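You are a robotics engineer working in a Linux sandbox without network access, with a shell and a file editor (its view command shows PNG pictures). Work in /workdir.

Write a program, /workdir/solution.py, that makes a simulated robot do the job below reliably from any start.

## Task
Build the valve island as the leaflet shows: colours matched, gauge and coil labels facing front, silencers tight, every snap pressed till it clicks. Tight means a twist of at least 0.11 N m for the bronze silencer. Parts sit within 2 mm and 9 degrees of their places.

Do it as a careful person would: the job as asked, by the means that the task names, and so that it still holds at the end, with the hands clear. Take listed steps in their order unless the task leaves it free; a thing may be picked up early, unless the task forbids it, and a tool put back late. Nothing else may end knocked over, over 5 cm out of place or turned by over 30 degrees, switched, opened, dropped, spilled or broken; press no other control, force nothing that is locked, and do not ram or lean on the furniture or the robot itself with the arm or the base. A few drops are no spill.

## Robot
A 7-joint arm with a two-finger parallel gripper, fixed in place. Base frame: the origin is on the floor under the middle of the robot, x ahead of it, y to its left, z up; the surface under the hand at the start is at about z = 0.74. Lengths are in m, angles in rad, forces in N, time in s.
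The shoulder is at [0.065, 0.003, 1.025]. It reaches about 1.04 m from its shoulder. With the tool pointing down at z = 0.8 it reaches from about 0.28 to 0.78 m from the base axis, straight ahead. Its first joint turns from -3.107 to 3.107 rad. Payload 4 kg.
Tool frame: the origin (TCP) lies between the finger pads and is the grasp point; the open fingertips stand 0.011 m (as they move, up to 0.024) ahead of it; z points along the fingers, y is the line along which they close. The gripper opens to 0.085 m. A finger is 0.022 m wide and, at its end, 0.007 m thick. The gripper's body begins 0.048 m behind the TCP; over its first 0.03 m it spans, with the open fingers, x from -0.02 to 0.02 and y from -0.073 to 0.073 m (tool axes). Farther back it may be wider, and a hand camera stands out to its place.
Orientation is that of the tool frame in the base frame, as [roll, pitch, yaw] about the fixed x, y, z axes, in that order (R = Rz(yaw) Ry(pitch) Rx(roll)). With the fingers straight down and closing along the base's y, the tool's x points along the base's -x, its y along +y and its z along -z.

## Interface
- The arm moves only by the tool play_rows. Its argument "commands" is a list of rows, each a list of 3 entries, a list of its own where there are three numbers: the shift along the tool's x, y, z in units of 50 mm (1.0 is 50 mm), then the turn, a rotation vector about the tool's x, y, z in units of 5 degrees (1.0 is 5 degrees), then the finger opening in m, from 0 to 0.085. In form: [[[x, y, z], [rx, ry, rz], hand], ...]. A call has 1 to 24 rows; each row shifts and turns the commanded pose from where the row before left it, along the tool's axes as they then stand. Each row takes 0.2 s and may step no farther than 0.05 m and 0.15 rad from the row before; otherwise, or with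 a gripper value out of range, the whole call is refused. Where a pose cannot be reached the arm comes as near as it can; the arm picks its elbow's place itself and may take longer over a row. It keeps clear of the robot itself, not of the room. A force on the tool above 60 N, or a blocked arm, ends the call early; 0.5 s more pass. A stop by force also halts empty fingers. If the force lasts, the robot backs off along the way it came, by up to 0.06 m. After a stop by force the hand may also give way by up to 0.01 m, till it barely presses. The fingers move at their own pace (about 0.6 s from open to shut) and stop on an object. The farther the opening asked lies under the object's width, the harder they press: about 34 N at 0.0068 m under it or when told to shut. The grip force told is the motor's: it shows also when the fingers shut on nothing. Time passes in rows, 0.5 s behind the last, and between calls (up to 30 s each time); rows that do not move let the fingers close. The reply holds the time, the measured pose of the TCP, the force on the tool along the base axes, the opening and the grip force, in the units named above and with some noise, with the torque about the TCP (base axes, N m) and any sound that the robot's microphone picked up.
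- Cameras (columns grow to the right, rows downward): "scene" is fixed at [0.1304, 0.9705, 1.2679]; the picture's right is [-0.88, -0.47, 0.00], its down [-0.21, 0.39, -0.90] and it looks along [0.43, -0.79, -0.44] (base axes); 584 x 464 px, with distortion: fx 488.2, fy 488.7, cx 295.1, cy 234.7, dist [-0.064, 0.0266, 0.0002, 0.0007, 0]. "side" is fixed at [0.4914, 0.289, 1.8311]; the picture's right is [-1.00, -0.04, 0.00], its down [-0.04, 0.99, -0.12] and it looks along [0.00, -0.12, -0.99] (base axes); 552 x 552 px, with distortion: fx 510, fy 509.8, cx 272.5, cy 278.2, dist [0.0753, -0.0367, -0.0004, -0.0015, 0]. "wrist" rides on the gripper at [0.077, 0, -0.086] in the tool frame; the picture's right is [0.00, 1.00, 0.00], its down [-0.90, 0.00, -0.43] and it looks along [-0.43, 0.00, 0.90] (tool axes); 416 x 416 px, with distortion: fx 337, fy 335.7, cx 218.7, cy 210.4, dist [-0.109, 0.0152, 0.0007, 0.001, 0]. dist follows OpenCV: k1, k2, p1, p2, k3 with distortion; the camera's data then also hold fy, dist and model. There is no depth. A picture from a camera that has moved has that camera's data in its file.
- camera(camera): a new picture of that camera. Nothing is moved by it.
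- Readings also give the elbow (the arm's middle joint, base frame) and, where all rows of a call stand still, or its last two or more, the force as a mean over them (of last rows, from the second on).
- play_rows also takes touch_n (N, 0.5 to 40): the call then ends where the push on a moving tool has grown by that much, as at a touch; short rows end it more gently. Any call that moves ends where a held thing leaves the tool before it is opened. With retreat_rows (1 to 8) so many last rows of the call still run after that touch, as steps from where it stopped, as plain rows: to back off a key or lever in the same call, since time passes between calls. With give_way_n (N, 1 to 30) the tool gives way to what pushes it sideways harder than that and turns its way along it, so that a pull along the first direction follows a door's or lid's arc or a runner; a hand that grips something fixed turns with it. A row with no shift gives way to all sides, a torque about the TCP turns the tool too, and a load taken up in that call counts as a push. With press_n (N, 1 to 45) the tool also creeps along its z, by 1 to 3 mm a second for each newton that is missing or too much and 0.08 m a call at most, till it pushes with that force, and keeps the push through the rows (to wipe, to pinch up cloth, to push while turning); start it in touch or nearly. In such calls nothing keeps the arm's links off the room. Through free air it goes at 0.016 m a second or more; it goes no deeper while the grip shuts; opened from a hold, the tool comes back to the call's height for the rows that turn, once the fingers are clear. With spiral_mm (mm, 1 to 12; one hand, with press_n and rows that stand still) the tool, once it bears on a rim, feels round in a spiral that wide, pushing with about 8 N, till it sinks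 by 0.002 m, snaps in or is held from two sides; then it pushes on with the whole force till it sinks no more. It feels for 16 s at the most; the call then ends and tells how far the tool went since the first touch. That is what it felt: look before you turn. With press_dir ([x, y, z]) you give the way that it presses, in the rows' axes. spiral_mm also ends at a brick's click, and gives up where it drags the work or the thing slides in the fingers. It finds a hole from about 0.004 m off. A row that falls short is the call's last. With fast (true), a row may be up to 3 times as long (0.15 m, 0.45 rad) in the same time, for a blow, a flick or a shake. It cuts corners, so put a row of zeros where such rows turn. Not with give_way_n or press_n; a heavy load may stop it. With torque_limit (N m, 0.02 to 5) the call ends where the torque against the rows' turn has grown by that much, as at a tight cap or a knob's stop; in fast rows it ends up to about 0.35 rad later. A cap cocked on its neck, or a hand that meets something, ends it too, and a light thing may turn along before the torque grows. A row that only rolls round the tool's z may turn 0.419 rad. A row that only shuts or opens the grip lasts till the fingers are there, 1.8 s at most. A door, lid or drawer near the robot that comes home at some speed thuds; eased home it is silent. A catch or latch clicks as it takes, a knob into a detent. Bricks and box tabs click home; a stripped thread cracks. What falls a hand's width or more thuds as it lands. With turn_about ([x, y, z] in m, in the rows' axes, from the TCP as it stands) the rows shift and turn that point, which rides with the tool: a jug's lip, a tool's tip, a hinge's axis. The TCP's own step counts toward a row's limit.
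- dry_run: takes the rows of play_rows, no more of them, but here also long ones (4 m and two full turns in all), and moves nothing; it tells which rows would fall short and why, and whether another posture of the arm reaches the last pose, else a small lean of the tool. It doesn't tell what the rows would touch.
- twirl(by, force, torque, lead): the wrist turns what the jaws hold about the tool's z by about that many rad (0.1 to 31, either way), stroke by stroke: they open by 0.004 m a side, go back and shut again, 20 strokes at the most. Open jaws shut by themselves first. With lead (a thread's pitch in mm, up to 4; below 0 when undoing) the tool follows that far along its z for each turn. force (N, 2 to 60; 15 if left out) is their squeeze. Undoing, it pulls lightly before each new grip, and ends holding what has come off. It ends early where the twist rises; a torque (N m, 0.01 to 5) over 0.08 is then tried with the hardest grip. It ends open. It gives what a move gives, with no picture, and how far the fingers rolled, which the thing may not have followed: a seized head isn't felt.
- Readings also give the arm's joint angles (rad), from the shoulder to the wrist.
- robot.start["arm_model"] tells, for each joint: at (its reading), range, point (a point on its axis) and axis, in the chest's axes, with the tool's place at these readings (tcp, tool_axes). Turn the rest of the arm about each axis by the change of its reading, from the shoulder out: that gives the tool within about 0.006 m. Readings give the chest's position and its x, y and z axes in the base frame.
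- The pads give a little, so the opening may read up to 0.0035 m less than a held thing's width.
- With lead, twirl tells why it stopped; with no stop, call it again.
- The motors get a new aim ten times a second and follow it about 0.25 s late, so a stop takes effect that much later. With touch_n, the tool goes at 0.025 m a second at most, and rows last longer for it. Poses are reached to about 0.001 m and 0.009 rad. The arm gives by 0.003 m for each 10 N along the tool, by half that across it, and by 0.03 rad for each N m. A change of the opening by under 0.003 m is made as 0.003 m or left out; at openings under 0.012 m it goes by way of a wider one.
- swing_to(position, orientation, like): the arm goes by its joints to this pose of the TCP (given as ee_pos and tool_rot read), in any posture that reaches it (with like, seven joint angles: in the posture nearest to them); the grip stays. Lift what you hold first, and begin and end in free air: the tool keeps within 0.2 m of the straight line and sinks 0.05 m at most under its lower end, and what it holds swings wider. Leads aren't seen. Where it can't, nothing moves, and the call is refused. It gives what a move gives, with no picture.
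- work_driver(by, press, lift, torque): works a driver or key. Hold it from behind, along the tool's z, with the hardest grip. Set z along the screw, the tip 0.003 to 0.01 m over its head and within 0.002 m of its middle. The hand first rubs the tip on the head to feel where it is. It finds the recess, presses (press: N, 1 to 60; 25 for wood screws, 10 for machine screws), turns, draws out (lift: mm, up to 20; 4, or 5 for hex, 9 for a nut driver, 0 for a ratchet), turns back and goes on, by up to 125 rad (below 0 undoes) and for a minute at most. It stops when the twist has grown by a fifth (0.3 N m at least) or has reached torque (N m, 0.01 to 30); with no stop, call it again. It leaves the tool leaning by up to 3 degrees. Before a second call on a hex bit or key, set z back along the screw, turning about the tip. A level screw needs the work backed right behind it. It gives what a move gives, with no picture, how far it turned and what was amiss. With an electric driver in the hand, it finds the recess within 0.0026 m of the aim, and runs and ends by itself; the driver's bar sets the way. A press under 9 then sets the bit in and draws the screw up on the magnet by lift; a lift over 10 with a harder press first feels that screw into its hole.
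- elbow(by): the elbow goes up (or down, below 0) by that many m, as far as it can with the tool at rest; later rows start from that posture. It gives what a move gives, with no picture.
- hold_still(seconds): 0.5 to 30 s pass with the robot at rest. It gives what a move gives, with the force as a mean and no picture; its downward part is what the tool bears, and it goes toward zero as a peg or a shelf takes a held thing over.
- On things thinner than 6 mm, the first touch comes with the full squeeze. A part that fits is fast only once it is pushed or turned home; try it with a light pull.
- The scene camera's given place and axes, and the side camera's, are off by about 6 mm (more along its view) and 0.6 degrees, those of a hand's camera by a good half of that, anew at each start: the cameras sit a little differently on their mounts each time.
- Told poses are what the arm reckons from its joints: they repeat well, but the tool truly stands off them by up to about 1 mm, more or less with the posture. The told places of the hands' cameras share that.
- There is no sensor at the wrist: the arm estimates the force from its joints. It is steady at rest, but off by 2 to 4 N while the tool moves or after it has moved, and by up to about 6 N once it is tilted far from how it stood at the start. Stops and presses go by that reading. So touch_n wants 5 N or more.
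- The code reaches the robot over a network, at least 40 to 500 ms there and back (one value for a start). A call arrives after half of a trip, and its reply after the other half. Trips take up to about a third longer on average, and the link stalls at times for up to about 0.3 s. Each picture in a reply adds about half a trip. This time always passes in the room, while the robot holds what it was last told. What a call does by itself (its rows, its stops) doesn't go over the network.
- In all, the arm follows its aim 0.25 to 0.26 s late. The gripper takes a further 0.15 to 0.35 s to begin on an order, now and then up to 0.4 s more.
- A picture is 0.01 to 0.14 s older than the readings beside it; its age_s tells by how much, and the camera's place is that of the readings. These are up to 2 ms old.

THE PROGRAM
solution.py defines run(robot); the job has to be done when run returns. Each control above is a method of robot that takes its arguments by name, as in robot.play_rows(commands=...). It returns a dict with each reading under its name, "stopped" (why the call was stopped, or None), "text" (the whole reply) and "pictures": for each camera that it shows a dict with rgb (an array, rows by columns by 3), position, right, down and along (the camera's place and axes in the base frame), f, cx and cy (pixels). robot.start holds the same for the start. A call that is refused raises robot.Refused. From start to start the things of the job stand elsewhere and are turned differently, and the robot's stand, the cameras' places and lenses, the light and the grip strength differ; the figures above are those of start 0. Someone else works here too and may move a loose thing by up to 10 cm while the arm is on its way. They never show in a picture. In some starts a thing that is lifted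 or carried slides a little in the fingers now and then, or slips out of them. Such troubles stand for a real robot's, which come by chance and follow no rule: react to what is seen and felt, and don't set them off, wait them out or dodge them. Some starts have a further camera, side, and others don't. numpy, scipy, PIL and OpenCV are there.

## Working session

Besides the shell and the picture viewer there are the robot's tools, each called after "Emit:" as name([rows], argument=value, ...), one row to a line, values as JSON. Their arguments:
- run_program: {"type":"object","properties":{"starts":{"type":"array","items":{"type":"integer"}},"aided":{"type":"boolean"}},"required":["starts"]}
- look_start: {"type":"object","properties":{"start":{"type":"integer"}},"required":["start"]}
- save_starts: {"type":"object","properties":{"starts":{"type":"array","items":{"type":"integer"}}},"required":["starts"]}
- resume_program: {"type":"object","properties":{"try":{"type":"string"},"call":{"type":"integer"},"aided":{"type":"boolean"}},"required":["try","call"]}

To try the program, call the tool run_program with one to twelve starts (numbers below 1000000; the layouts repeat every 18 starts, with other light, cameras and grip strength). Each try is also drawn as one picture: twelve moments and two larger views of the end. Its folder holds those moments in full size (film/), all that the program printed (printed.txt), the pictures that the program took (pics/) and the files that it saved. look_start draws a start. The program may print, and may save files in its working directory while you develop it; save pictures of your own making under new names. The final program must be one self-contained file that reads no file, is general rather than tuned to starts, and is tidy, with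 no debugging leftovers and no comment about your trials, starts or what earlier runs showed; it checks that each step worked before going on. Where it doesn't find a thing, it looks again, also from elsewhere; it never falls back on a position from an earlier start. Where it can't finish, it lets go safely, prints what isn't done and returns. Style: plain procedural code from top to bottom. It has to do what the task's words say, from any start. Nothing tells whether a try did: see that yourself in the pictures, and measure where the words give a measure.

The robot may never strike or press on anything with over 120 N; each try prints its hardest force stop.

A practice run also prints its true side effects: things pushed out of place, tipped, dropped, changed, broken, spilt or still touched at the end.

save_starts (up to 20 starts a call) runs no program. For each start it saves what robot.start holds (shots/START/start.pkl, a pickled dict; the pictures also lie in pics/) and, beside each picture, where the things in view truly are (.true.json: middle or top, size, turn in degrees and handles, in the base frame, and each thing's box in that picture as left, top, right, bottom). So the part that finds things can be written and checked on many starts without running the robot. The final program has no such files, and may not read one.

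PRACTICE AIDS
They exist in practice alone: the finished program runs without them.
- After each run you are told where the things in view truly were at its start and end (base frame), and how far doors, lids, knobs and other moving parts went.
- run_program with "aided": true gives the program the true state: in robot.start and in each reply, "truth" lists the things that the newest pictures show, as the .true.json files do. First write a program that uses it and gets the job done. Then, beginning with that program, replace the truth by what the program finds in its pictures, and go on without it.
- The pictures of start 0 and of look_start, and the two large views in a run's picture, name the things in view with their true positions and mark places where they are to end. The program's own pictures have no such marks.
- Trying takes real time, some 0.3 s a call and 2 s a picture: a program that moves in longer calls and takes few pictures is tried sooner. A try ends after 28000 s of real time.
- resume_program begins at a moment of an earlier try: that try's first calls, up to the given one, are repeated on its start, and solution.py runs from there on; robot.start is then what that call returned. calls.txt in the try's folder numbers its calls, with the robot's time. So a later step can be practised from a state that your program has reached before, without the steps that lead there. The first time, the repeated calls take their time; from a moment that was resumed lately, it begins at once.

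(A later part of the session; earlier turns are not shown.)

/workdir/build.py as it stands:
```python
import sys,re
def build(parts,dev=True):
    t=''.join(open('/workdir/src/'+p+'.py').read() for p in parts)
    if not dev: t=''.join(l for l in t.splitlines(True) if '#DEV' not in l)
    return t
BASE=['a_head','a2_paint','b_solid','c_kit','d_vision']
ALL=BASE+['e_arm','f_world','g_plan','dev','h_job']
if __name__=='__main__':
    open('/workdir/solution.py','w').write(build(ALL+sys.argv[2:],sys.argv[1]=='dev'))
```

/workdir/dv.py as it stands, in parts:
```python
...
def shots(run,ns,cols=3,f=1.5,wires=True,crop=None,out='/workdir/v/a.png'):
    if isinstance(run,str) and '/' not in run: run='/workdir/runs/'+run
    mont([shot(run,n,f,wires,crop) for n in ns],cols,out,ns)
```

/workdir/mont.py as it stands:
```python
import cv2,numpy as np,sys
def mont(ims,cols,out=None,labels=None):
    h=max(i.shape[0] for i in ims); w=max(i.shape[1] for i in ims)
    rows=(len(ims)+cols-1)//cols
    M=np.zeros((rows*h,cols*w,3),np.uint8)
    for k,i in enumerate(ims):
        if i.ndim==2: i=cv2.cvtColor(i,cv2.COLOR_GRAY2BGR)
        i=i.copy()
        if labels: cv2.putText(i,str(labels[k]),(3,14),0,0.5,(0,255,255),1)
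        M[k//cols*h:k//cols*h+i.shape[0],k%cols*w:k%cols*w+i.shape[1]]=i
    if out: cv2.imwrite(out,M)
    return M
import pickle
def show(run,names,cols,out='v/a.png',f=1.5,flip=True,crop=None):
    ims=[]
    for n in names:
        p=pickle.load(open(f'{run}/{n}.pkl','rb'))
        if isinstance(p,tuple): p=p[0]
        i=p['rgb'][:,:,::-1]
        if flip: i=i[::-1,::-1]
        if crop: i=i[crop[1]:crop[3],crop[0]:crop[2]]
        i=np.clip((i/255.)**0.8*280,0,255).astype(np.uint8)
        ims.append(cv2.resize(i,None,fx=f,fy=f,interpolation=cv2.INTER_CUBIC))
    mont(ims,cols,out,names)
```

```bash
cd /workdir && cp good_023_final.py solution.py && cat dv.py && python -c "
from dv import *
shots('025_start20015',[81,82,83,88,89,90,91,92])" && sed -n 1,520p src/f_world.py
```

```text
import os; os.environ['OPENBLAS_NUM_THREADS']='1'
import sys,glob,pickle; sys.path.insert(0,'/workdir')
from build import BASE, ALL
from mont import mont
_parts=BASE+['e_arm']+[p for p in ['f_world','g_plan','h_job'] if os.path.exists(f'/workdir/src/{p}.py')]
for _p in _parts: exec(compile(open(f'/workdir/src/{_p}.py').read(),f'/workdir/src/{_p}.py','exec'))
np.set_printoptions(suppress=True,precision=4,linewidth=170)
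DEV={'tag':''}
def log(*a): print(*a)
def last(k=-1): return sorted(glob.glob('/workdir/runs/*'))[k]
def rundir(n): return glob.glob(f'/workdir/runs/{n:03d}_*')[0]
def lv(run,n,camera=None):
    d=pickle.load(open(f'{run}/v{n:03d}.pkl','rb'));v=make_view(d['picture']);v['tool']=d['tool'];v['pose']=d['tool']@(d['camera'] if camera is None else camera)
    v['hand']=[{'shape':hand_shape(d['width']),'pose':d['tool']}];v['d']=d;v['n']=n
    return v
def img(v,f=2): 
    return cv2.resize(np.clip((v['d']['picture']['rgb'][:,:,::-1]/255)**.8*270,0,255).astype(np.uint8),None,fx=f,fy=f,interpolation=cv2.INTER_CUBIC)
def wire(v,things,others=None,f=2,im=None,col=(0,255,0)):
    im=img(v,f) if im is None else im; eye=v['pose'][:3,3]
    for t in things:
        s,a=t['shape'],t['pose'];tw=carry_points(inverse(a),eye)-s['edge']
        l,r=np.sum(tw*s['edge_left'],1)>0,np.sum(tw*s['edge_right'],1)>0
        P=carry_points(a,s['edge'][np.where(s['edge_smooth'],l!=r,l|r)])
        d=cast(things+(others or []),eye,unit(P-eye))[0]
        for p in project(v,P[d>np.linalg.norm(P-eye,axis=1)-.3e-3]):
            q=np.round((p+.5)*f-.5).astype(int)
            if 0<=q[0]<im.shape[1] and 0<=q[1]<im.shape[0]: im[q[1],q[0]]=col; im[q[1]-1,q[0]]=col
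    return im
def load_world(v):
    d=v['d']; STATE.update(things=list_things() if 'things' not in STATE else STATE['things'],bench=d['bench'],camera=d['camera'],held=None,tool=d['tool'],clicks=0,pops=0,pictures=v["n"],width=d['width'])
    if 'shoulder' not in STATE: measure_arm(pickle.load(open('/workdir/shots/0/start.pkl','rb')))
    for k,(p,s,f,fa) in d['world'].items(): STATE['things'][k].update(pose=p,sure=s,fixed=f,fallen=fa)
    if d['held']:
        STATE['held']=STATE['things'][d['held'][0]]; STATE['held']['in_hand']=d['held'][1]
    weigh_colours(v); return v
def shot(run,n,f=1.5,wires=True,crop=None):
    v=load_world(lv(run,n)); th=known()
    if STATE['held']: th=th+[dict(STATE['held'],pose=v['tool']@STATE['held']['in_hand'])]
    im=wire(v,th,v['hand'],f=f) if wires else img(v,f)
    if crop: im=im[int(crop[1]*f):int(crop[3]*f),int(crop[0]*f):int(crop[2]*f)]
    return im
def shots(run,ns,cols=3,f=1.5,wires=True,crop=None,out='/workdir/v/a.png'):
    if isinstance(run,str) and '/' not in run: run='/workdir/runs/'+run
    mont([shot(run,n,f,wires,crop) for n in ns],cols,out,ns)
# ---------------------------------------------------------------- what lies where

DOWN, TOP, LEFT, RIGHT, FRONT, BACK = (0, 0, -1), (0, 0, 1), (-1, 0, 0), (1, 0, 0), (0, -1, 0), (0, 1, 0)

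# rests: the sides on which a thing may lie; usual: how many of them are tried unless it has fallen.
# stops: the sides on which it may be set down to be taken anew; one that needs a holder then stands in its seat.
# stand: the height of its lowest point over the bench when it stands upright in a holder.
# grips: the axis along which the fingers close, the width there, the points to hold, how far the tips pass them, a cost.
# entry: the height over its seat at which a part first meets the island; sits: where it stays before it is pushed.
# push: the forces that are tried to take it home; crown: where the fingertips can press on it.
KINDS = {
    "valve": {"rests": [DOWN, LEFT, RIGHT, BACK, FRONT, (0, -0.92, 0.39), (0, 0.47, 0.88)], "usual": 3,
              "stops": [DOWN, LEFT, RIGHT, BACK], "round": False,
              "grips": [(0, 28, [(0, 8, 19), (0, 16, 24), (0, 0, 17), (0, -14, 16)], 9, 0), (1, 64, [(0, 0, 14)], 9, 0.3),
                        (2, 38, [(0, 16, 19)], 9, 0.6)],
              "entry": 8.5, "sits": 1.5, "push": (24, 33), "crown": (0, 8, 38)},
    "plate": {"rests": [DOWN, TOP, LEFT, RIGHT], "usual": 1, "stops": [DOWN, LEFT, RIGHT], "round": False,
              "grips": [(0, 28, [(0, 0, 10), (0, 12, 10), (0, -12, 10)], 7, 0), (1, 64, [(0, 0, 9.5)], 6, 0.3),
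                        (2, 17, [(0, 0, 8.5)], 9, 0.6)],
              "entry": 8.5, "sits": 1.5, "push": (24, 33), "crown": (0, 0, 17)},
    "coil": {"rests": [DOWN, TOP, LEFT, RIGHT, BACK, FRONT], "usual": 1,
             "stops": [DOWN, TOP, LEFT, RIGHT, BACK], "round": False,
             "grips": [(0, 24, [(0, 0, 16), (0, 0, 22)], 9, 0), (1, 36, [(0, -5, 14), (0, -5, 21)], 6, 0.3),
                       (2, 28, [(0, 0, 14)], 9, 0.6)],
             "entry": 35, "sits": 0, "push": ()},
    "cap": {"rests": [DOWN, TOP, FRONT], "usual": 1,
            "stops": [DOWN, (0, -0.5, -0.87), FRONT, (0, -0.91, 0.42)], "round": True,
            "grips": [(0, 17, [(0, 0, 8), (0, 0, 5)], 6, 0)],
            "entry": 7.5, "sits": 1.5, "push": (14, 21), "crown": (0, 0, 13.8)},
    "silencer": {"rests": [DOWN, FRONT, TOP], "usual": 1, "stops": [FRONT], "stand": 16, "round": True,
                 "grips": [(0, 20, [(0, 0, 29), (0, 0, 23)], 9, 0)],
                 "entry": 8, "sits": 5.3, "push": ()},
    "gauge": {"rests": [DOWN, BACK, FRONT, (0.94, 0, -0.33), (-0.94, 0, -0.33)], "usual": 1,
              "stops": [BACK, FRONT, DOWN], "stand": 7, "round": False,
              "grips": [(0, 40, [(0, 0, 31)], 9, 0), (1, 24, [(0, 0, 31)], 9, 3)],
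              "entry": 17, "sits": 1.5, "push": (21, 30), "crown": (0, 0, 51)},
    "fitting": {"rests": [FRONT, TOP], "usual": 1, "stops": [FRONT, TOP], "round": True,
                "grips": [(0, 18.5, [(0, 0, 12)], 9, 0)],
                "entry": 17, "sits": 5.5, "push": (21, 30), "crown": (0, 0, 28)},
    "holder": {"rests": [DOWN], "usual": 1, "round": False},
}

# The parts that only their labels tell the way round of: the label's frame, and its lines with width, foot and top in mm.
LABELS = {"plate": (pose([0, 0, 17 * MM]), [("SPARE", 20, -2.3, 2.3)]),
          "coil": (pose([0, -22.8 * MM, 14 * MM], [90 * DEG, 0, 0]), [("24 V", 12.4, 0.4, 5), ("DC", 8.8, -5.3, -0.7)])}


def list_things():
    """Everything of the job, large things first; none has a pose until it is seen."""
    listed = [("rail", "rail", "alloy", rail_shape()), ("leaflet", "leaflet", "white", leaflet_shape())]
    listed += [(f"{c} valve", "valve", c, valve_shape(c)) for c in COLOURS]
    listed += [(f"holder {k}", "holder", "white", holder_shape()) for k in (1, 2)]
    listed += [(f"silencer {k}", "silencer", "bronze", silencer_shape()) for k in (1, 2)]
    listed += [("gauge", "gauge", "black", gauge_shape()), ("blanking plate", "plate", "black", plate_shape())]
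    listed += [(f"coil {k}", "coil", "black", coil_shape()) for k in (1, 2, 3, 4)]
    listed += [("fitting", "fitting", "white", fitting_shape())]
    listed += [(f"{c} cap", "cap", c, cap_shape(c)) for c in COLOURS]
    return {name: {"name": name, "kind": kind, "paint": paint, "shape": s, "pose": None, "sure": False,
                   "fixed": kind not in KINDS, "fallen": False, "unread": False, "last": None, "seen_at": 0, "misses": []}
            for name, kind, paint, s in listed}


def known(*but):
    """The things whose place is sure, but for the given ones."""
    return [t for t in STATE["things"].values() if t["sure"] and all(t["name"] != b["name"] for b in but)]


def middle_of(thing):
    return carry_points(thing["pose"], thing["shape"]["middle"])


def on_rail(x, y, z):
    return STATE["things"]["rail"]["pose"] @ pose(np.array([x, y, z]) * MM)


def resting(s, side, heading, place):
    """The pose of a shape that lies on one side, with its middle over the place."""
    tip = Rotation.align_vectors([DOWN], [side])[0].as_rotvec()
    a = pose(turn=[0, 0, heading]) @ pose(turn=tip)
    offset = carry_points(a, s["middle"])
    offset[2] = carry_points(a, s["corners"])[:, 2].min()
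    return placed(a, place - offset)


def on_work_area(points):
    """Whether points lie on the part of the bench where the kit can be."""
    local = carry_points(inverse(on_rail(0, 0, 0)), points)
    return ((np.abs(local[..., 0]) < 0.64) & (local[..., 1] < 0.33) & (points[..., 0] > 0.235)
            & (np.linalg.norm(points[..., :2] - STATE["shoulder"][:2], axis=-1) < 0.98))


GRID = 4


def grid_rays(view):
    rows, columns = view["rgb"].shape[:2]
    pixels = np.stack(np.meshgrid(np.arange(0, columns, GRID), np.arange(0, rows, GRID)), -1) + (GRID - 1) / 2
    return pixels, rays_of(view, pixels)


def cover_of(view, things, like=None):
    """The pixels that the things cover, with a margin; given a paint, only those where they look like it."""
    pixels, rays = grid_rays(view)
    parts = [cast(things, view["pose"][:3, 3], bundle) for bundle in np.array_split(rays, 8)]
    depth, paint, normal = (np.concatenate(column) for column in zip(*parts))
    hit = np.isfinite(depth)
    if like:
        hit &= np.abs(np.log(shaded(paint, normal)[:, None] / PAINTS[like])).max(2).min(1) < 0.55
    hit = hit.reshape(pixels.shape[:2]).astype(np.uint8)
    hit = cv2.resize(hit, view["rgb"].shape[1::-1], interpolation=cv2.INTER_NEAREST)
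    return cv2.dilate(hit, np.ones((7, 7), np.uint8)) > 0


def weigh_colours(view):
    """Rates each pixel from -100 to 100 for each paint, as a face that looks sideways and as one that looks up."""
    pixels, _ = grid_rays(view)
    size = view["rgb"].shape[1::-1]
    view["area"] = np.ones(size[::-1], bool)
    if STATE["things"]["rail"]["sure"]:
        area = on_work_area(on_level(view, pixels, STATE["bench"])).reshape(pixels.shape[:2])
        view["area"] = cv2.resize(area.astype(np.uint8), size, interpolation=cv2.INTER_NEAREST) > 0
    bare = view["area"] & ~cover_of(view, view["hand"] + known())
    if bare.mean() < 0.03:
        bare[:] = True
    colour = view["rgb"] / np.median(view["rgb"][bare], 0)
    view["colour"] = colour.astype(np.float32)
    tint = (colour - colour.mean(2, keepdims=True)) / (colour.sum(2, keepdims=True) + 0.3)
    strength = np.linalg.norm(tint, axis=2)
    level = np.log(colour.mean(2) + 0.02).astype(np.float32)
    shade = np.zeros_like(level)
    for band in (0.35, 0.2):
        bench = (bare & (strength < 0.05) & (np.abs(level - shade) < band)).astype(np.float32)
        total, share = (cv2.resize(cv2.GaussianBlur(m[::GRID, ::GRID], (0, 0), 7), size) for m in (bench * level, bench))
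        shade = total / (share + 0.01)
    level = level - shade
    coloured = np.clip((strength - 0.07) / 0.03, 0, 1)
    gains = np.zeros((len(PAINTS), 2, *level.shape), np.int8)
    for k, faces in enumerate(zip(PAINT_SIDE, PAINT_TOP)):
        for up, paint in enumerate(faces):
            own = (paint - paint.mean()) / (paint.sum() + 0.3)
            if np.linalg.norm(own) > 0.1:
                along = tint @ unit(own)
                gain = np.clip(np.minimum((along - 0.075) / 0.04, (along / (strength + 1e-6) - 0.88) / 0.05), -1, 1)
            else:
                expected = np.log(paint.mean())
                beyond = np.sign(expected) * level - min(abs(expected) / 3, 0.35)
                gain = np.clip(beyond / 0.12, -1, 1) * min(1, abs(expected) / 0.7) * (1 - coloured) - coloured
            gains[k, up] = np.round(100 * gain)
    view["gains"] = gains


def take_view():
    """A picture of the hand camera, taken at rest."""
    take_reading(STATE["robot"].hold_still(seconds=0.5))
    reply = STATE["robot"].camera(camera="wrist")
    listen(reply)
    STATE["pictures"] += 1
    DEV["cam"] = reply  #DEV
    picture = reply["pictures"]["wrist"]
    view = make_view(picture)
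    view["tool"] = STATE["tool"]
    view["pose"] = view["tool"] @ STATE["camera"]
    view["hand"] = [{"shape": hand_shape(STATE["width"]), "pose": view["tool"]}]
    dev_keep(picture, view)  #DEV
    weigh_colours(view)
    return view


def visible_skin(thing, view, others, most=400):
    """Points of the thing's skin that the camera sees: their places, areas and faces, and the share seen."""
    s, a, eye = thing["shape"], thing["pose"], view["pose"][:3, 3]
    points, normals = carry_points(a, s["skin"]), s["skin_normal"] @ a[:3, :3].T
    facing = np.sum(unit(eye - points) * normals, 1)
    index = np.flatnonzero(facing > 0.1)
    stride = 1 + len(index) // most
    index = index[::stride]
    rays, distance = unit(points[index] - eye), np.linalg.norm(points[index] - eye, axis=1)
    own = cast([thing], eye, rays)[0] > distance - 0.03 * MM
    index, rays, distance = index[own], rays[own], distance[own]
    area = s["skin_area"][index] * facing[index] * stride
    seen = inside_picture(view, project(view, points[index]), 2) & (cast(others, eye, rays)[0] > distance - 1 * MM)
    index = index[seen]
    face = s["skin_paint"][index], (normals[index, 2] > 0.5).astype(int)
    return points[index], area[seen], face, area[seen].sum() / max(area.sum(), 1e-12)


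def gains_at(view, gains, face, points):
    """The ratings, from -1 to 1, of the pixels at points; a face is a paint and whether it looks up."""
    pixels = project(view, points)
    inside = inside_picture(view, pixels, 0)
    column, row = np.where(inside[..., None], pixels + 0.5, 0).astype(int).T
    return gains[face[0], face[1], row.T, column.T] * inside / 100


def in_sight(thing, view):
    return inside_picture(view, project(view, middle_of(thing)), -0.5 * thing["shape"]["radius"] * view["lens"][0, 0]
                          / np.linalg.norm(middle_of(thing) - view["pose"][:3, 3]))


def colour_match(thing, views, others):
    """How well the pictures have the thing's colours, from -1 to 1, and the largest share of it that one shows."""
    gain, total, best = 0.0, 1e-9, 0.0
    for view in views:
        points, area, face, share = visible_skin(thing, view, view["hand"] + others)
        level = np.abs(np.log(np.where(face[1][:, None], PAINT_TOP[face[0]], PAINT_SIDE[face[0]]))).max(1)
        gain += np.sum(area * gains_at(view, view["gains"], face, points))
        total += np.sum(area * np.minimum(level / 0.7, 1))
        best = max(best, share)
    return gain / total, best


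FLAT = [6 * MM, 6 * MM, 0.02 * MM, 1e-4, 1e-4, 0.15]
SEATED = [1.2 * MM, 1.2 * MM, 3 * MM, 0.05, 0.05, 0.1]
FREE = [5 * MM, 5 * MM, 5 * MM, 0.2, 0.2, 0.2]


def neighbours(thing, reach=0.12):
    centre = middle_of(thing)
    return [t for t in known(thing) if np.linalg.norm(middle_of(t) - centre) < t["shape"]["radius"] + reach]


def clearest_first(views, thing, others):
    return sorted(views, key=lambda v: -visible_skin(thing, v, v["hand"] + others, 60)[3] ** 2
                  / np.linalg.norm(v["pose"][:3, 3] - middle_of(thing)))


def assess(thing, at, views, spread=FLAT):
    """Fits the thing to the pictures from a first pose, and rates the fit by edges and colours.

    A white part that has fallen among other things is brighter than they are, as it throws its shadow on them."""
< truncated lines 275-292 >
..."skin_normal"])
    return any(np.mean(distance_to(t["shape"], carry_points(inverse(t["pose"]), points)) < 0) > 0.05
               for t in neighbours(trial, trial["shape"]["radius"])
               if "stand" not in KINDS[trial["kind"]] or t["kind"] != "holder")


def guesses_at(thing, view, pixel, level):
    """The most likely poses of a thing that lies on a level and shows at a pixel."""
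    s, kind, gains = thing["shape"], KINDS[thing["kind"]], view["gains"] * view["free"]
    steps = np.linspace(-1, 1, 13) * min(0.85 * s["radius"], 25 * MM)
    shifts = np.array([(x, y, 0) for x in steps for y in steps])
    guesses = []
    for side in kind["rests"] if thing["fallen"] else kind["rests"][:kind["usual"]]:
        height = carry_points(resting(s, side, 0, np.zeros(3)), s["middle"])[2]
        stand = kind.get("stand", 0) * MM * (side == DOWN)
        place = on_level(view, [pixel], level + stand + 1.3 * height)[0] - 1.3 * height * UP
        headings = [0] if kind["round"] and side in (DOWN, TOP) else np.arange(24) * 15 * DEG
        scored = []
        for heading in headings:
            a = resting(s, side, heading, place)
            points, area, face, _ = visible_skin({"shape": s, "pose": a}, view, [], 200)
            score = gains_at(view, gains, face, points + shifts[:, None]) @ area
            scored.append((score.max(), pose(shifts[score.argmax()]) @ a))
        guesses += [g for k, g in enumerate(scored) if g[0] >= max(scored[k - 1][0], scored[(k + 1) % len(scored)][0])]
    guesses.sort(key=lambda g: -g[0])
    return [a for score, a in guesses[:5] if score > max(0, 0.6 * guesses[0][0])]


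def blobs_of(view, paint, free, level):
    """Patches of a paint among the free pixels: their area in square metres, their middle pixel and their place."""
    gain = view["gains"][PAINT_INDEX[paint]]
    patch = ((gain[1] > 30) & free).astype(np.uint8)
    count, _, stats, centres = cv2.connectedComponentsWithStats(cv2.morphologyEx(patch, cv2.MORPH_OPEN, np.ones((3, 3))))
    if count < 2:
        return []
    places = on_level(view, centres[1:], level)
    areas = stats[1:, 4] * (np.linalg.norm(places - view["pose"][:3, 3], axis=1) / view["lens"][0, 0]) ** 2
    return [b for b in zip(areas, centres[1:], places) if b[0] > 40 * MM ** 2]


def find_rail(views):
    """The rail is known by its red and its blue label, four stations apart; returns whether it was found."""
    rail, level = STATE["things"]["rail"], STATE["bench"] + RAIL_TOP * MM
    red, blue = ([b[2] for v in views for b in blobs_of(v, c, ~cover_of(v, v["hand"]), level) if b[0] < 900 * MM ** 2]
                 for c in ("red", "blue"))
    best = (0.3, None)
    for a, b in [(a, b) for a in red for b in blue if abs(np.linalg.norm(a - b) - 0.184) < 0.012]:
        guess = pose((a + b) / 2, [0, 0, np.arctan2(*(b - a)[1::-1])]) @ pose([0, 40 * MM, -RAIL_TOP * MM])
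        best = max(best, (colour_match(dict(rail, pose=guess), views, [])[0], guess), key=lambda g: g[0])
    rail["pose"], rail["sure"] = best[1], best[1] is not None
    if rail["sure"]:
        refine(rail, [v for v in views if in_sight(rail, v)], [], FLAT, reaches=(8, 5, 3))
    return rail["sure"]


def calibrate(views):
    """Finds the camera's true place on the tool and the rail's pose from views of the rail; returns whether they suffice."""
    rail, marks = STATE["things"]["rail"], []
    for view in views:
        trial = dict(rail)
        if refine(trial, [view], [], [8 * MM] * 3 + [0.015] * 3, reaches=(12, 8, 5, 3, 2)) > 0.5:
            marks.append(edge_marks(view, trial, [], 1.5))
    if len(marks) < 4:
        return False
    first = rail["pose"]

    def unpack(x):
        return CAMERA_ON_TOOL @ pose(x[:3], x[3:6]), pose(x[6:9]) @ first @ pose(turn=[0, 0, x[9]])

    def errors(x):
        camera, a = unpack(x)
        return np.concatenate([mark_errors(m, pose(x[10 + 3 * k:13 + 3 * k]) @ a, m["view"]["tool"] @ camera)
                               for k, m in enumerate(marks)])

    spread = np.array([4 * MM] * 3 + [0.008] * 3 + [20 * MM] * 3 + [0.1] + [0.03 * MM] * 3 * len(marks))
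    x = np.zeros(len(spread))
    for tolerance in (10, 3, 1, 1):
        x = settle(errors, np.concatenate([m["weight"] for m in marks]), spread, x, tolerance)
    STATE["camera"], rail["pose"] = unpack(x)
    STATE["bench"] = rail["pose"][2, 3]
    log("cal", len(marks), x[:6], rail["pose"][:3, 3], turn_of(rail["pose"]) / DEG, np.median(np.abs(errors(x))))  #DEV
    return True


def find_leaflet(views):
    """The leaflet stands behind the rail: a white strip with bare bench before it and at its ends."""
    leaflet = STATE["things"]["leaflet"]
    strip = np.arange(-205, 206, 10)
    white = [(x, 0.57 * z - 1, z) for x in strip for z in (6, 12)]
    white += [(x, 0.57 * z, z) for x in (-204, 204) for z in range(20, 90, 6)]
    bare = [(x, y, 0) for x in strip for y in (-6, -14)]
    bare += [(x, 0.57 * z, z) for x in (-222, 222) for z in range(20, 90, 6)]
    points, sign = np.array(white + bare) * MM, np.array([1] * len(white) + [-1] * len(bare))
    shifts = np.array([(x, y, 0) for x in np.arange(-350, 351, 14) for y in np.arange(130, 381, 7)]) * MM
    maps = [(v, v["gains"] * ~cover_of(v, v["hand"] + known(leaflet))) for v in views]
    best = (-np.inf, None)
    for heading in np.arange(-24, 25, 2) * DEG:
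        spread = carry_points(on_rail(0, 0, 0), carry_points(pose(turn=[0, 0, heading]), points) + shifts[:, None])
        score = sum(gains_at(v, gains, (PAINT_INDEX["white"], 1), spread) @ sign for v, gains in maps)
        best = max(best, (score.max(), on_rail(0, 0, 0) @ pose(shifts[score.argmax()], [0, 0, heading])), key=lambda g: g[0])
    leaflet["pose"], leaflet["sure"] = best[1], True
    refine(leaflet, views, known(leaflet), FLAT, reaches=(8, 5, 3))


def accept(trial):
    """Takes a fit as the pose of a thing that was looked for."""
    thing = STATE["things"][trial["name"]]
    dev_accept(thing, trial)  #DEV
    thing.update(pose=trial["pose"], sure=True, seen_at=STATE["pictures"],
                 unread=thing["kind"] == "plate" or thing["kind"] == "coil" and thing["fallen"])


def claim_patches(views, wanted, paint):
    """Gives the patches of a paint that no known thing explains to the wanted things that fit them."""
    tried = []
    for view in views:
        view["free"] = view["area"] & ~cover_of(view, view["hand"] + known())
    while any(t["paint"] == paint for t in wanted):
        blobs = [(k, *b) for k, v in enumerate(views) for b in blobs_of(v, paint, v["free"], STATE["bench"] + 15 * MM)]
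        blobs = [b for b in blobs if sum(np.linalg.norm(b[3] - p) < 12 * MM for _, p in tried) < 2
                 and all(k != b[0] or np.linalg.norm(b[3] - p) > 5 * MM for k, p in tried)]
        if not blobs or len(tried) > 30:
            return
        k, area, pixel, place = max(blobs, key=lambda b: b[1])
        tried.append((k, place))
        near = [t for t in wanted if t["paint"] == paint and t["shape"]["radius"] ** 2 > area / 5
                and (not t["sure"] or np.linalg.norm(middle_of(t) - place) < 0.14)]
        near = {t["kind"]: t for t in sorted(near, key=lambda t: (not t["sure"], t["fallen"]))}
        trials = [assess(t, a, views) for t in near.values() for a in guesses_at(t, views[k], pixel, STATE["bench"])]
        if trials and 0.9 < max(t["merit"] for t in trials) < 1.6:
            rough = max(trials, key=lambda t: t["merit"])
            view = clearest_first(views, rough, neighbours(rough))[0]
            guesses = guesses_at(rough, view, project(view, middle_of(rough)), STATE["bench"])
            trials += [assess(rough, a, views) for a in guesses]
        trials = [t for t in trials
                  if is_convincing(t) and (not t["sure"] or t["seen"] > 0.8 and t["merit"] > 1.4) and not collides(t)]
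        if trials:
            best = max(trials, key=lambda t: t["merit"] + 10 * t["shape"]["radius"])
            accept(best)
            wanted[:] = [t for t in wanted if t["name"] != best["name"]]
            for view in views:
                view["free"] &= ~cover_of(view, [best])


def lose(thing, fallen=False):
    """Gives up a thing's pose, so that it is looked for anew."""
    thing.update(last=middle_of(thing), pose=None, sure=False, fallen=thing["fallen"] or fallen)


def update_world(views):
    """Confirms the loose things that the pictures should show, and looks for those that are missing or may have moved."""
    wanted = []
    for thing in [t for t in STATE["things"].values() if not t["fixed"]]:
        if thing["pose"] is not None and any(in_sight(thing, v) for v in views):
            trial = assess(thing, thing["pose"], views)
            if is_convincing(trial):
                better = trial if trial["seen"] > 0.7 else thing
                thing.update(pose=better["pose"], sure=True, seen_at=STATE["pictures"])
                continue
            if trial["seen"] > 0.6:
                dev_lost(thing, trial)  #DEV
                thing["sure"] = False
                if trial["colours"] < -0.3:
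                    lose(thing)
        wanted.append(thing)
    for paint in ["bronze"] + COLOURS + ["black", "white"]:
        claim_patches(views, wanted, paint)


def levels_under(view, pixel, heights):
    """The heights of the surfaces on which a thing that shows at a pixel may lie."""
    places = np.vstack([on_level(view, [pixel], STATE["bench"] + z * MM) for z in range(8, 104, 6)])
    x, y = cells_of(places).T
    gap = places[:, 2] - heights[y, x]
    over_bench = (heights[y, x] - STATE["bench"])[(gap > 0) & (gap < 30 * MM)]
    return STATE["bench"] + 6 * MM * np.unique(np.round(over_bench / (6 * MM)))


def sheet(half_width, half_depth):
    """Level points round the origin, one for each square mm."""
    x, y = np.meshgrid(np.arange(-half_width, half_width + 1), np.arange(-half_depth, half_depth + 1))
    return np.stack([x, y, 0 * x], -1) * MM


def outlines(image):
    return np.tanh((cv2.GaussianBlur(image, (0, 0), 0.8) - cv2.GaussianBlur(image, (0, 0), 2.5)) / 0.08)


def guesses_on_rail(thing, views, heights):
    """The likeliest poses of a part that lies on the rail, by its outline in the pictures redrawn as if from above."""
    s, drawing, guesses = thing["shape"], 0, []
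    places = carry_points(on_rail(0, 0, RAIL_TOP + 9), sheet(205, 75))
    x, y = cells_of(places.reshape(-1, 3)).T
    bare = heights[y, x].reshape(places.shape[:2]) < places[..., 2]
    for view in views:
        pixels = project(view, places)
        drawing += outlines(sample(view["colour"], pixels)) * (bare & inside_picture(view, pixels, 3))[..., None]
    for heading in np.arange(24) * 15 * DEG:
        lying = resting(s, FRONT, heading, np.zeros(3))
        paint = cast([{"shape": s, "pose": lying}], 10 * UP, unit(sheet(27, 27).reshape(-1, 3) - 10 * UP))[1]
        pattern = outlines(PAINT_TOP[paint].reshape(55, 55, 3).astype(np.float32))
        _, score, _, (x, y) = cv2.minMaxLoc(cv2.matchTemplate(drawing, pattern, cv2.TM_CCORR))
        guesses.append((score, on_rail(x - 205 + 27, y - 75 + 27, RAIL_TOP) @ lying))
    return [a for _, a in sorted(guesses, key=lambda g: -g[0])[:4]]


def fallen_guesses(thing, views):
    """Yields groups of poses in which a fallen part may lie: one for each unexplained patch of its colour."""
    paint, heights, blobs = "blue" if thing["paint"] == "white" else thing["paint"], height_map(1, thing), []
    for view in views:
        view["free"] = view["area"] & ~cover_of(view, view["hand"]) & ~cover_of(view, known(), paint)
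        blobs += [(view, *blob) for blob in blobs_of(view, paint, view["free"], STATE["bench"] + 15 * MM)]
    for view, _, pixel, _ in sorted(blobs, key=lambda b: -b[1])[:6]:
        yield [a for level in levels_under(view, pixel, heights) for a in guesses_at(thing, view, pixel, level)]
    if thing["paint"] == "white":
        yield guesses_on_rail(thing, views, heights)


def find_fallen(thing, views):
    """Looks for a part in any pose, also on top of other things."""
    thing["fallen"], trials = True, []
    for guesses in fallen_guesses(thing, views):
        rough = [assess(thing, guess, views, FREE) for guess in guesses]
        trials += [assess(thing, t["pose"], views, FREE) for t in rough if t["merit"] > 0.4]
        trials = [t for t in trials if is_convincing(t) and not collides(t)]
        if any(t["merit"] > 1.5 for t in trials):
            break
    if trials:
        accept(max(trials, key=lambda t: t["merit"]))


def tell_from_twins(thing, views):
    """A coil looks much the same when it is turned, and a cap when it is turned over: takes the pose that fits best."""
    twins = []
    if thing["kind"] == "coil" and not thing["fallen"]:
        twins = [pose(turn=[0, 0, k * 90 * DEG]) for k in range(4)]
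    if thing["kind"] == "cap" and thing["fallen"]:
        twins = [pose(), pose(2 * thing["shape"]["middle"], [np.pi, 0, 0])]
    if twins:
        trials = [assess(thing, thing["pose"] @ twin, views) for twin in twins]
        log("  twins", np.round([t["merit"] for t in trials], 2))  #DEV
        thing["pose"] = max(trials, key=lambda t: t["merit"])["pose"]


def read_label(thing, view):
    """Turns a part's pose round if its label reads upside down; returns whether the label was legible."""
    frame, lines = LABELS[thing["kind"]]
    text = np.zeros((120, 200), np.float32)
    for words, width, low, high in lines:
        letters = np.zeros((200, 600), np.uint8)
        cv2.putText(letters, words, (10, 150), cv2.FONT_HERSHEY_SIMPLEX, 4, 255, 14)
        left, top, columns, rows = cv2.boundingRect(letters)
        patch = text[round(60 - 8 * high):round(60 - 8 * low), round(100 - 4 * width):round(100 + 4 * width)]
        patch[:] = cv2.resize(letters[top:top + rows, left:left + columns], patch.shape[::-1], interpolation=cv2.INTER_AREA)
    left, top, columns, rows = cv2.boundingRect(text.astype(np.uint8))
    text = cv2.Sobel(cv2.GaussianBlur(text, (0, 0), 3), cv2.CV_32F, 1, 0)
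    text = text[top - 4:top + rows + 4, left - 4:left + columns + 4]
    x, y = np.meshgrid(np.arange(-columns / 2 - 14, columns / 2 + 14), np.arange(rows / 2 + 16, -rows / 2 - 16, -1))
    points, poses, scores = np.stack([x, y, 0 * x], -1) * MM / 8, [], []
    for turn in (0, np.pi):
        label = thing["pose"] @ frame @ pose(turn=[0, 0, turn])
        ink = -sample(view["rgb"], project(view, carry_points(label, points))).mean(2)
        poses.append(label @ inverse(frame))
        scores.append(cv2.matchTemplate(cv2.Sobel(ink, cv2.CV_32F, 1, 0), text, cv2.TM_CCOEFF_NORMED).max())
    facing = unit(view["pose"][:3, 3] - label[:3, 3]) @ label[:3, 2]
    DEV["label"] = (facing, np.linalg.norm(view["pose"][:3, 3] - label[:3, 3]), scores)  #DEV
    log("  label", round(facing, 2), np.round(scores, 2))  #DEV
    legible = facing > 0.3 and max(scores) > 0.35 and np.ptp(scores) > 0.15
    if legible:
        thing["pose"] = poses[np.argmax(scores)]
    return legible
```

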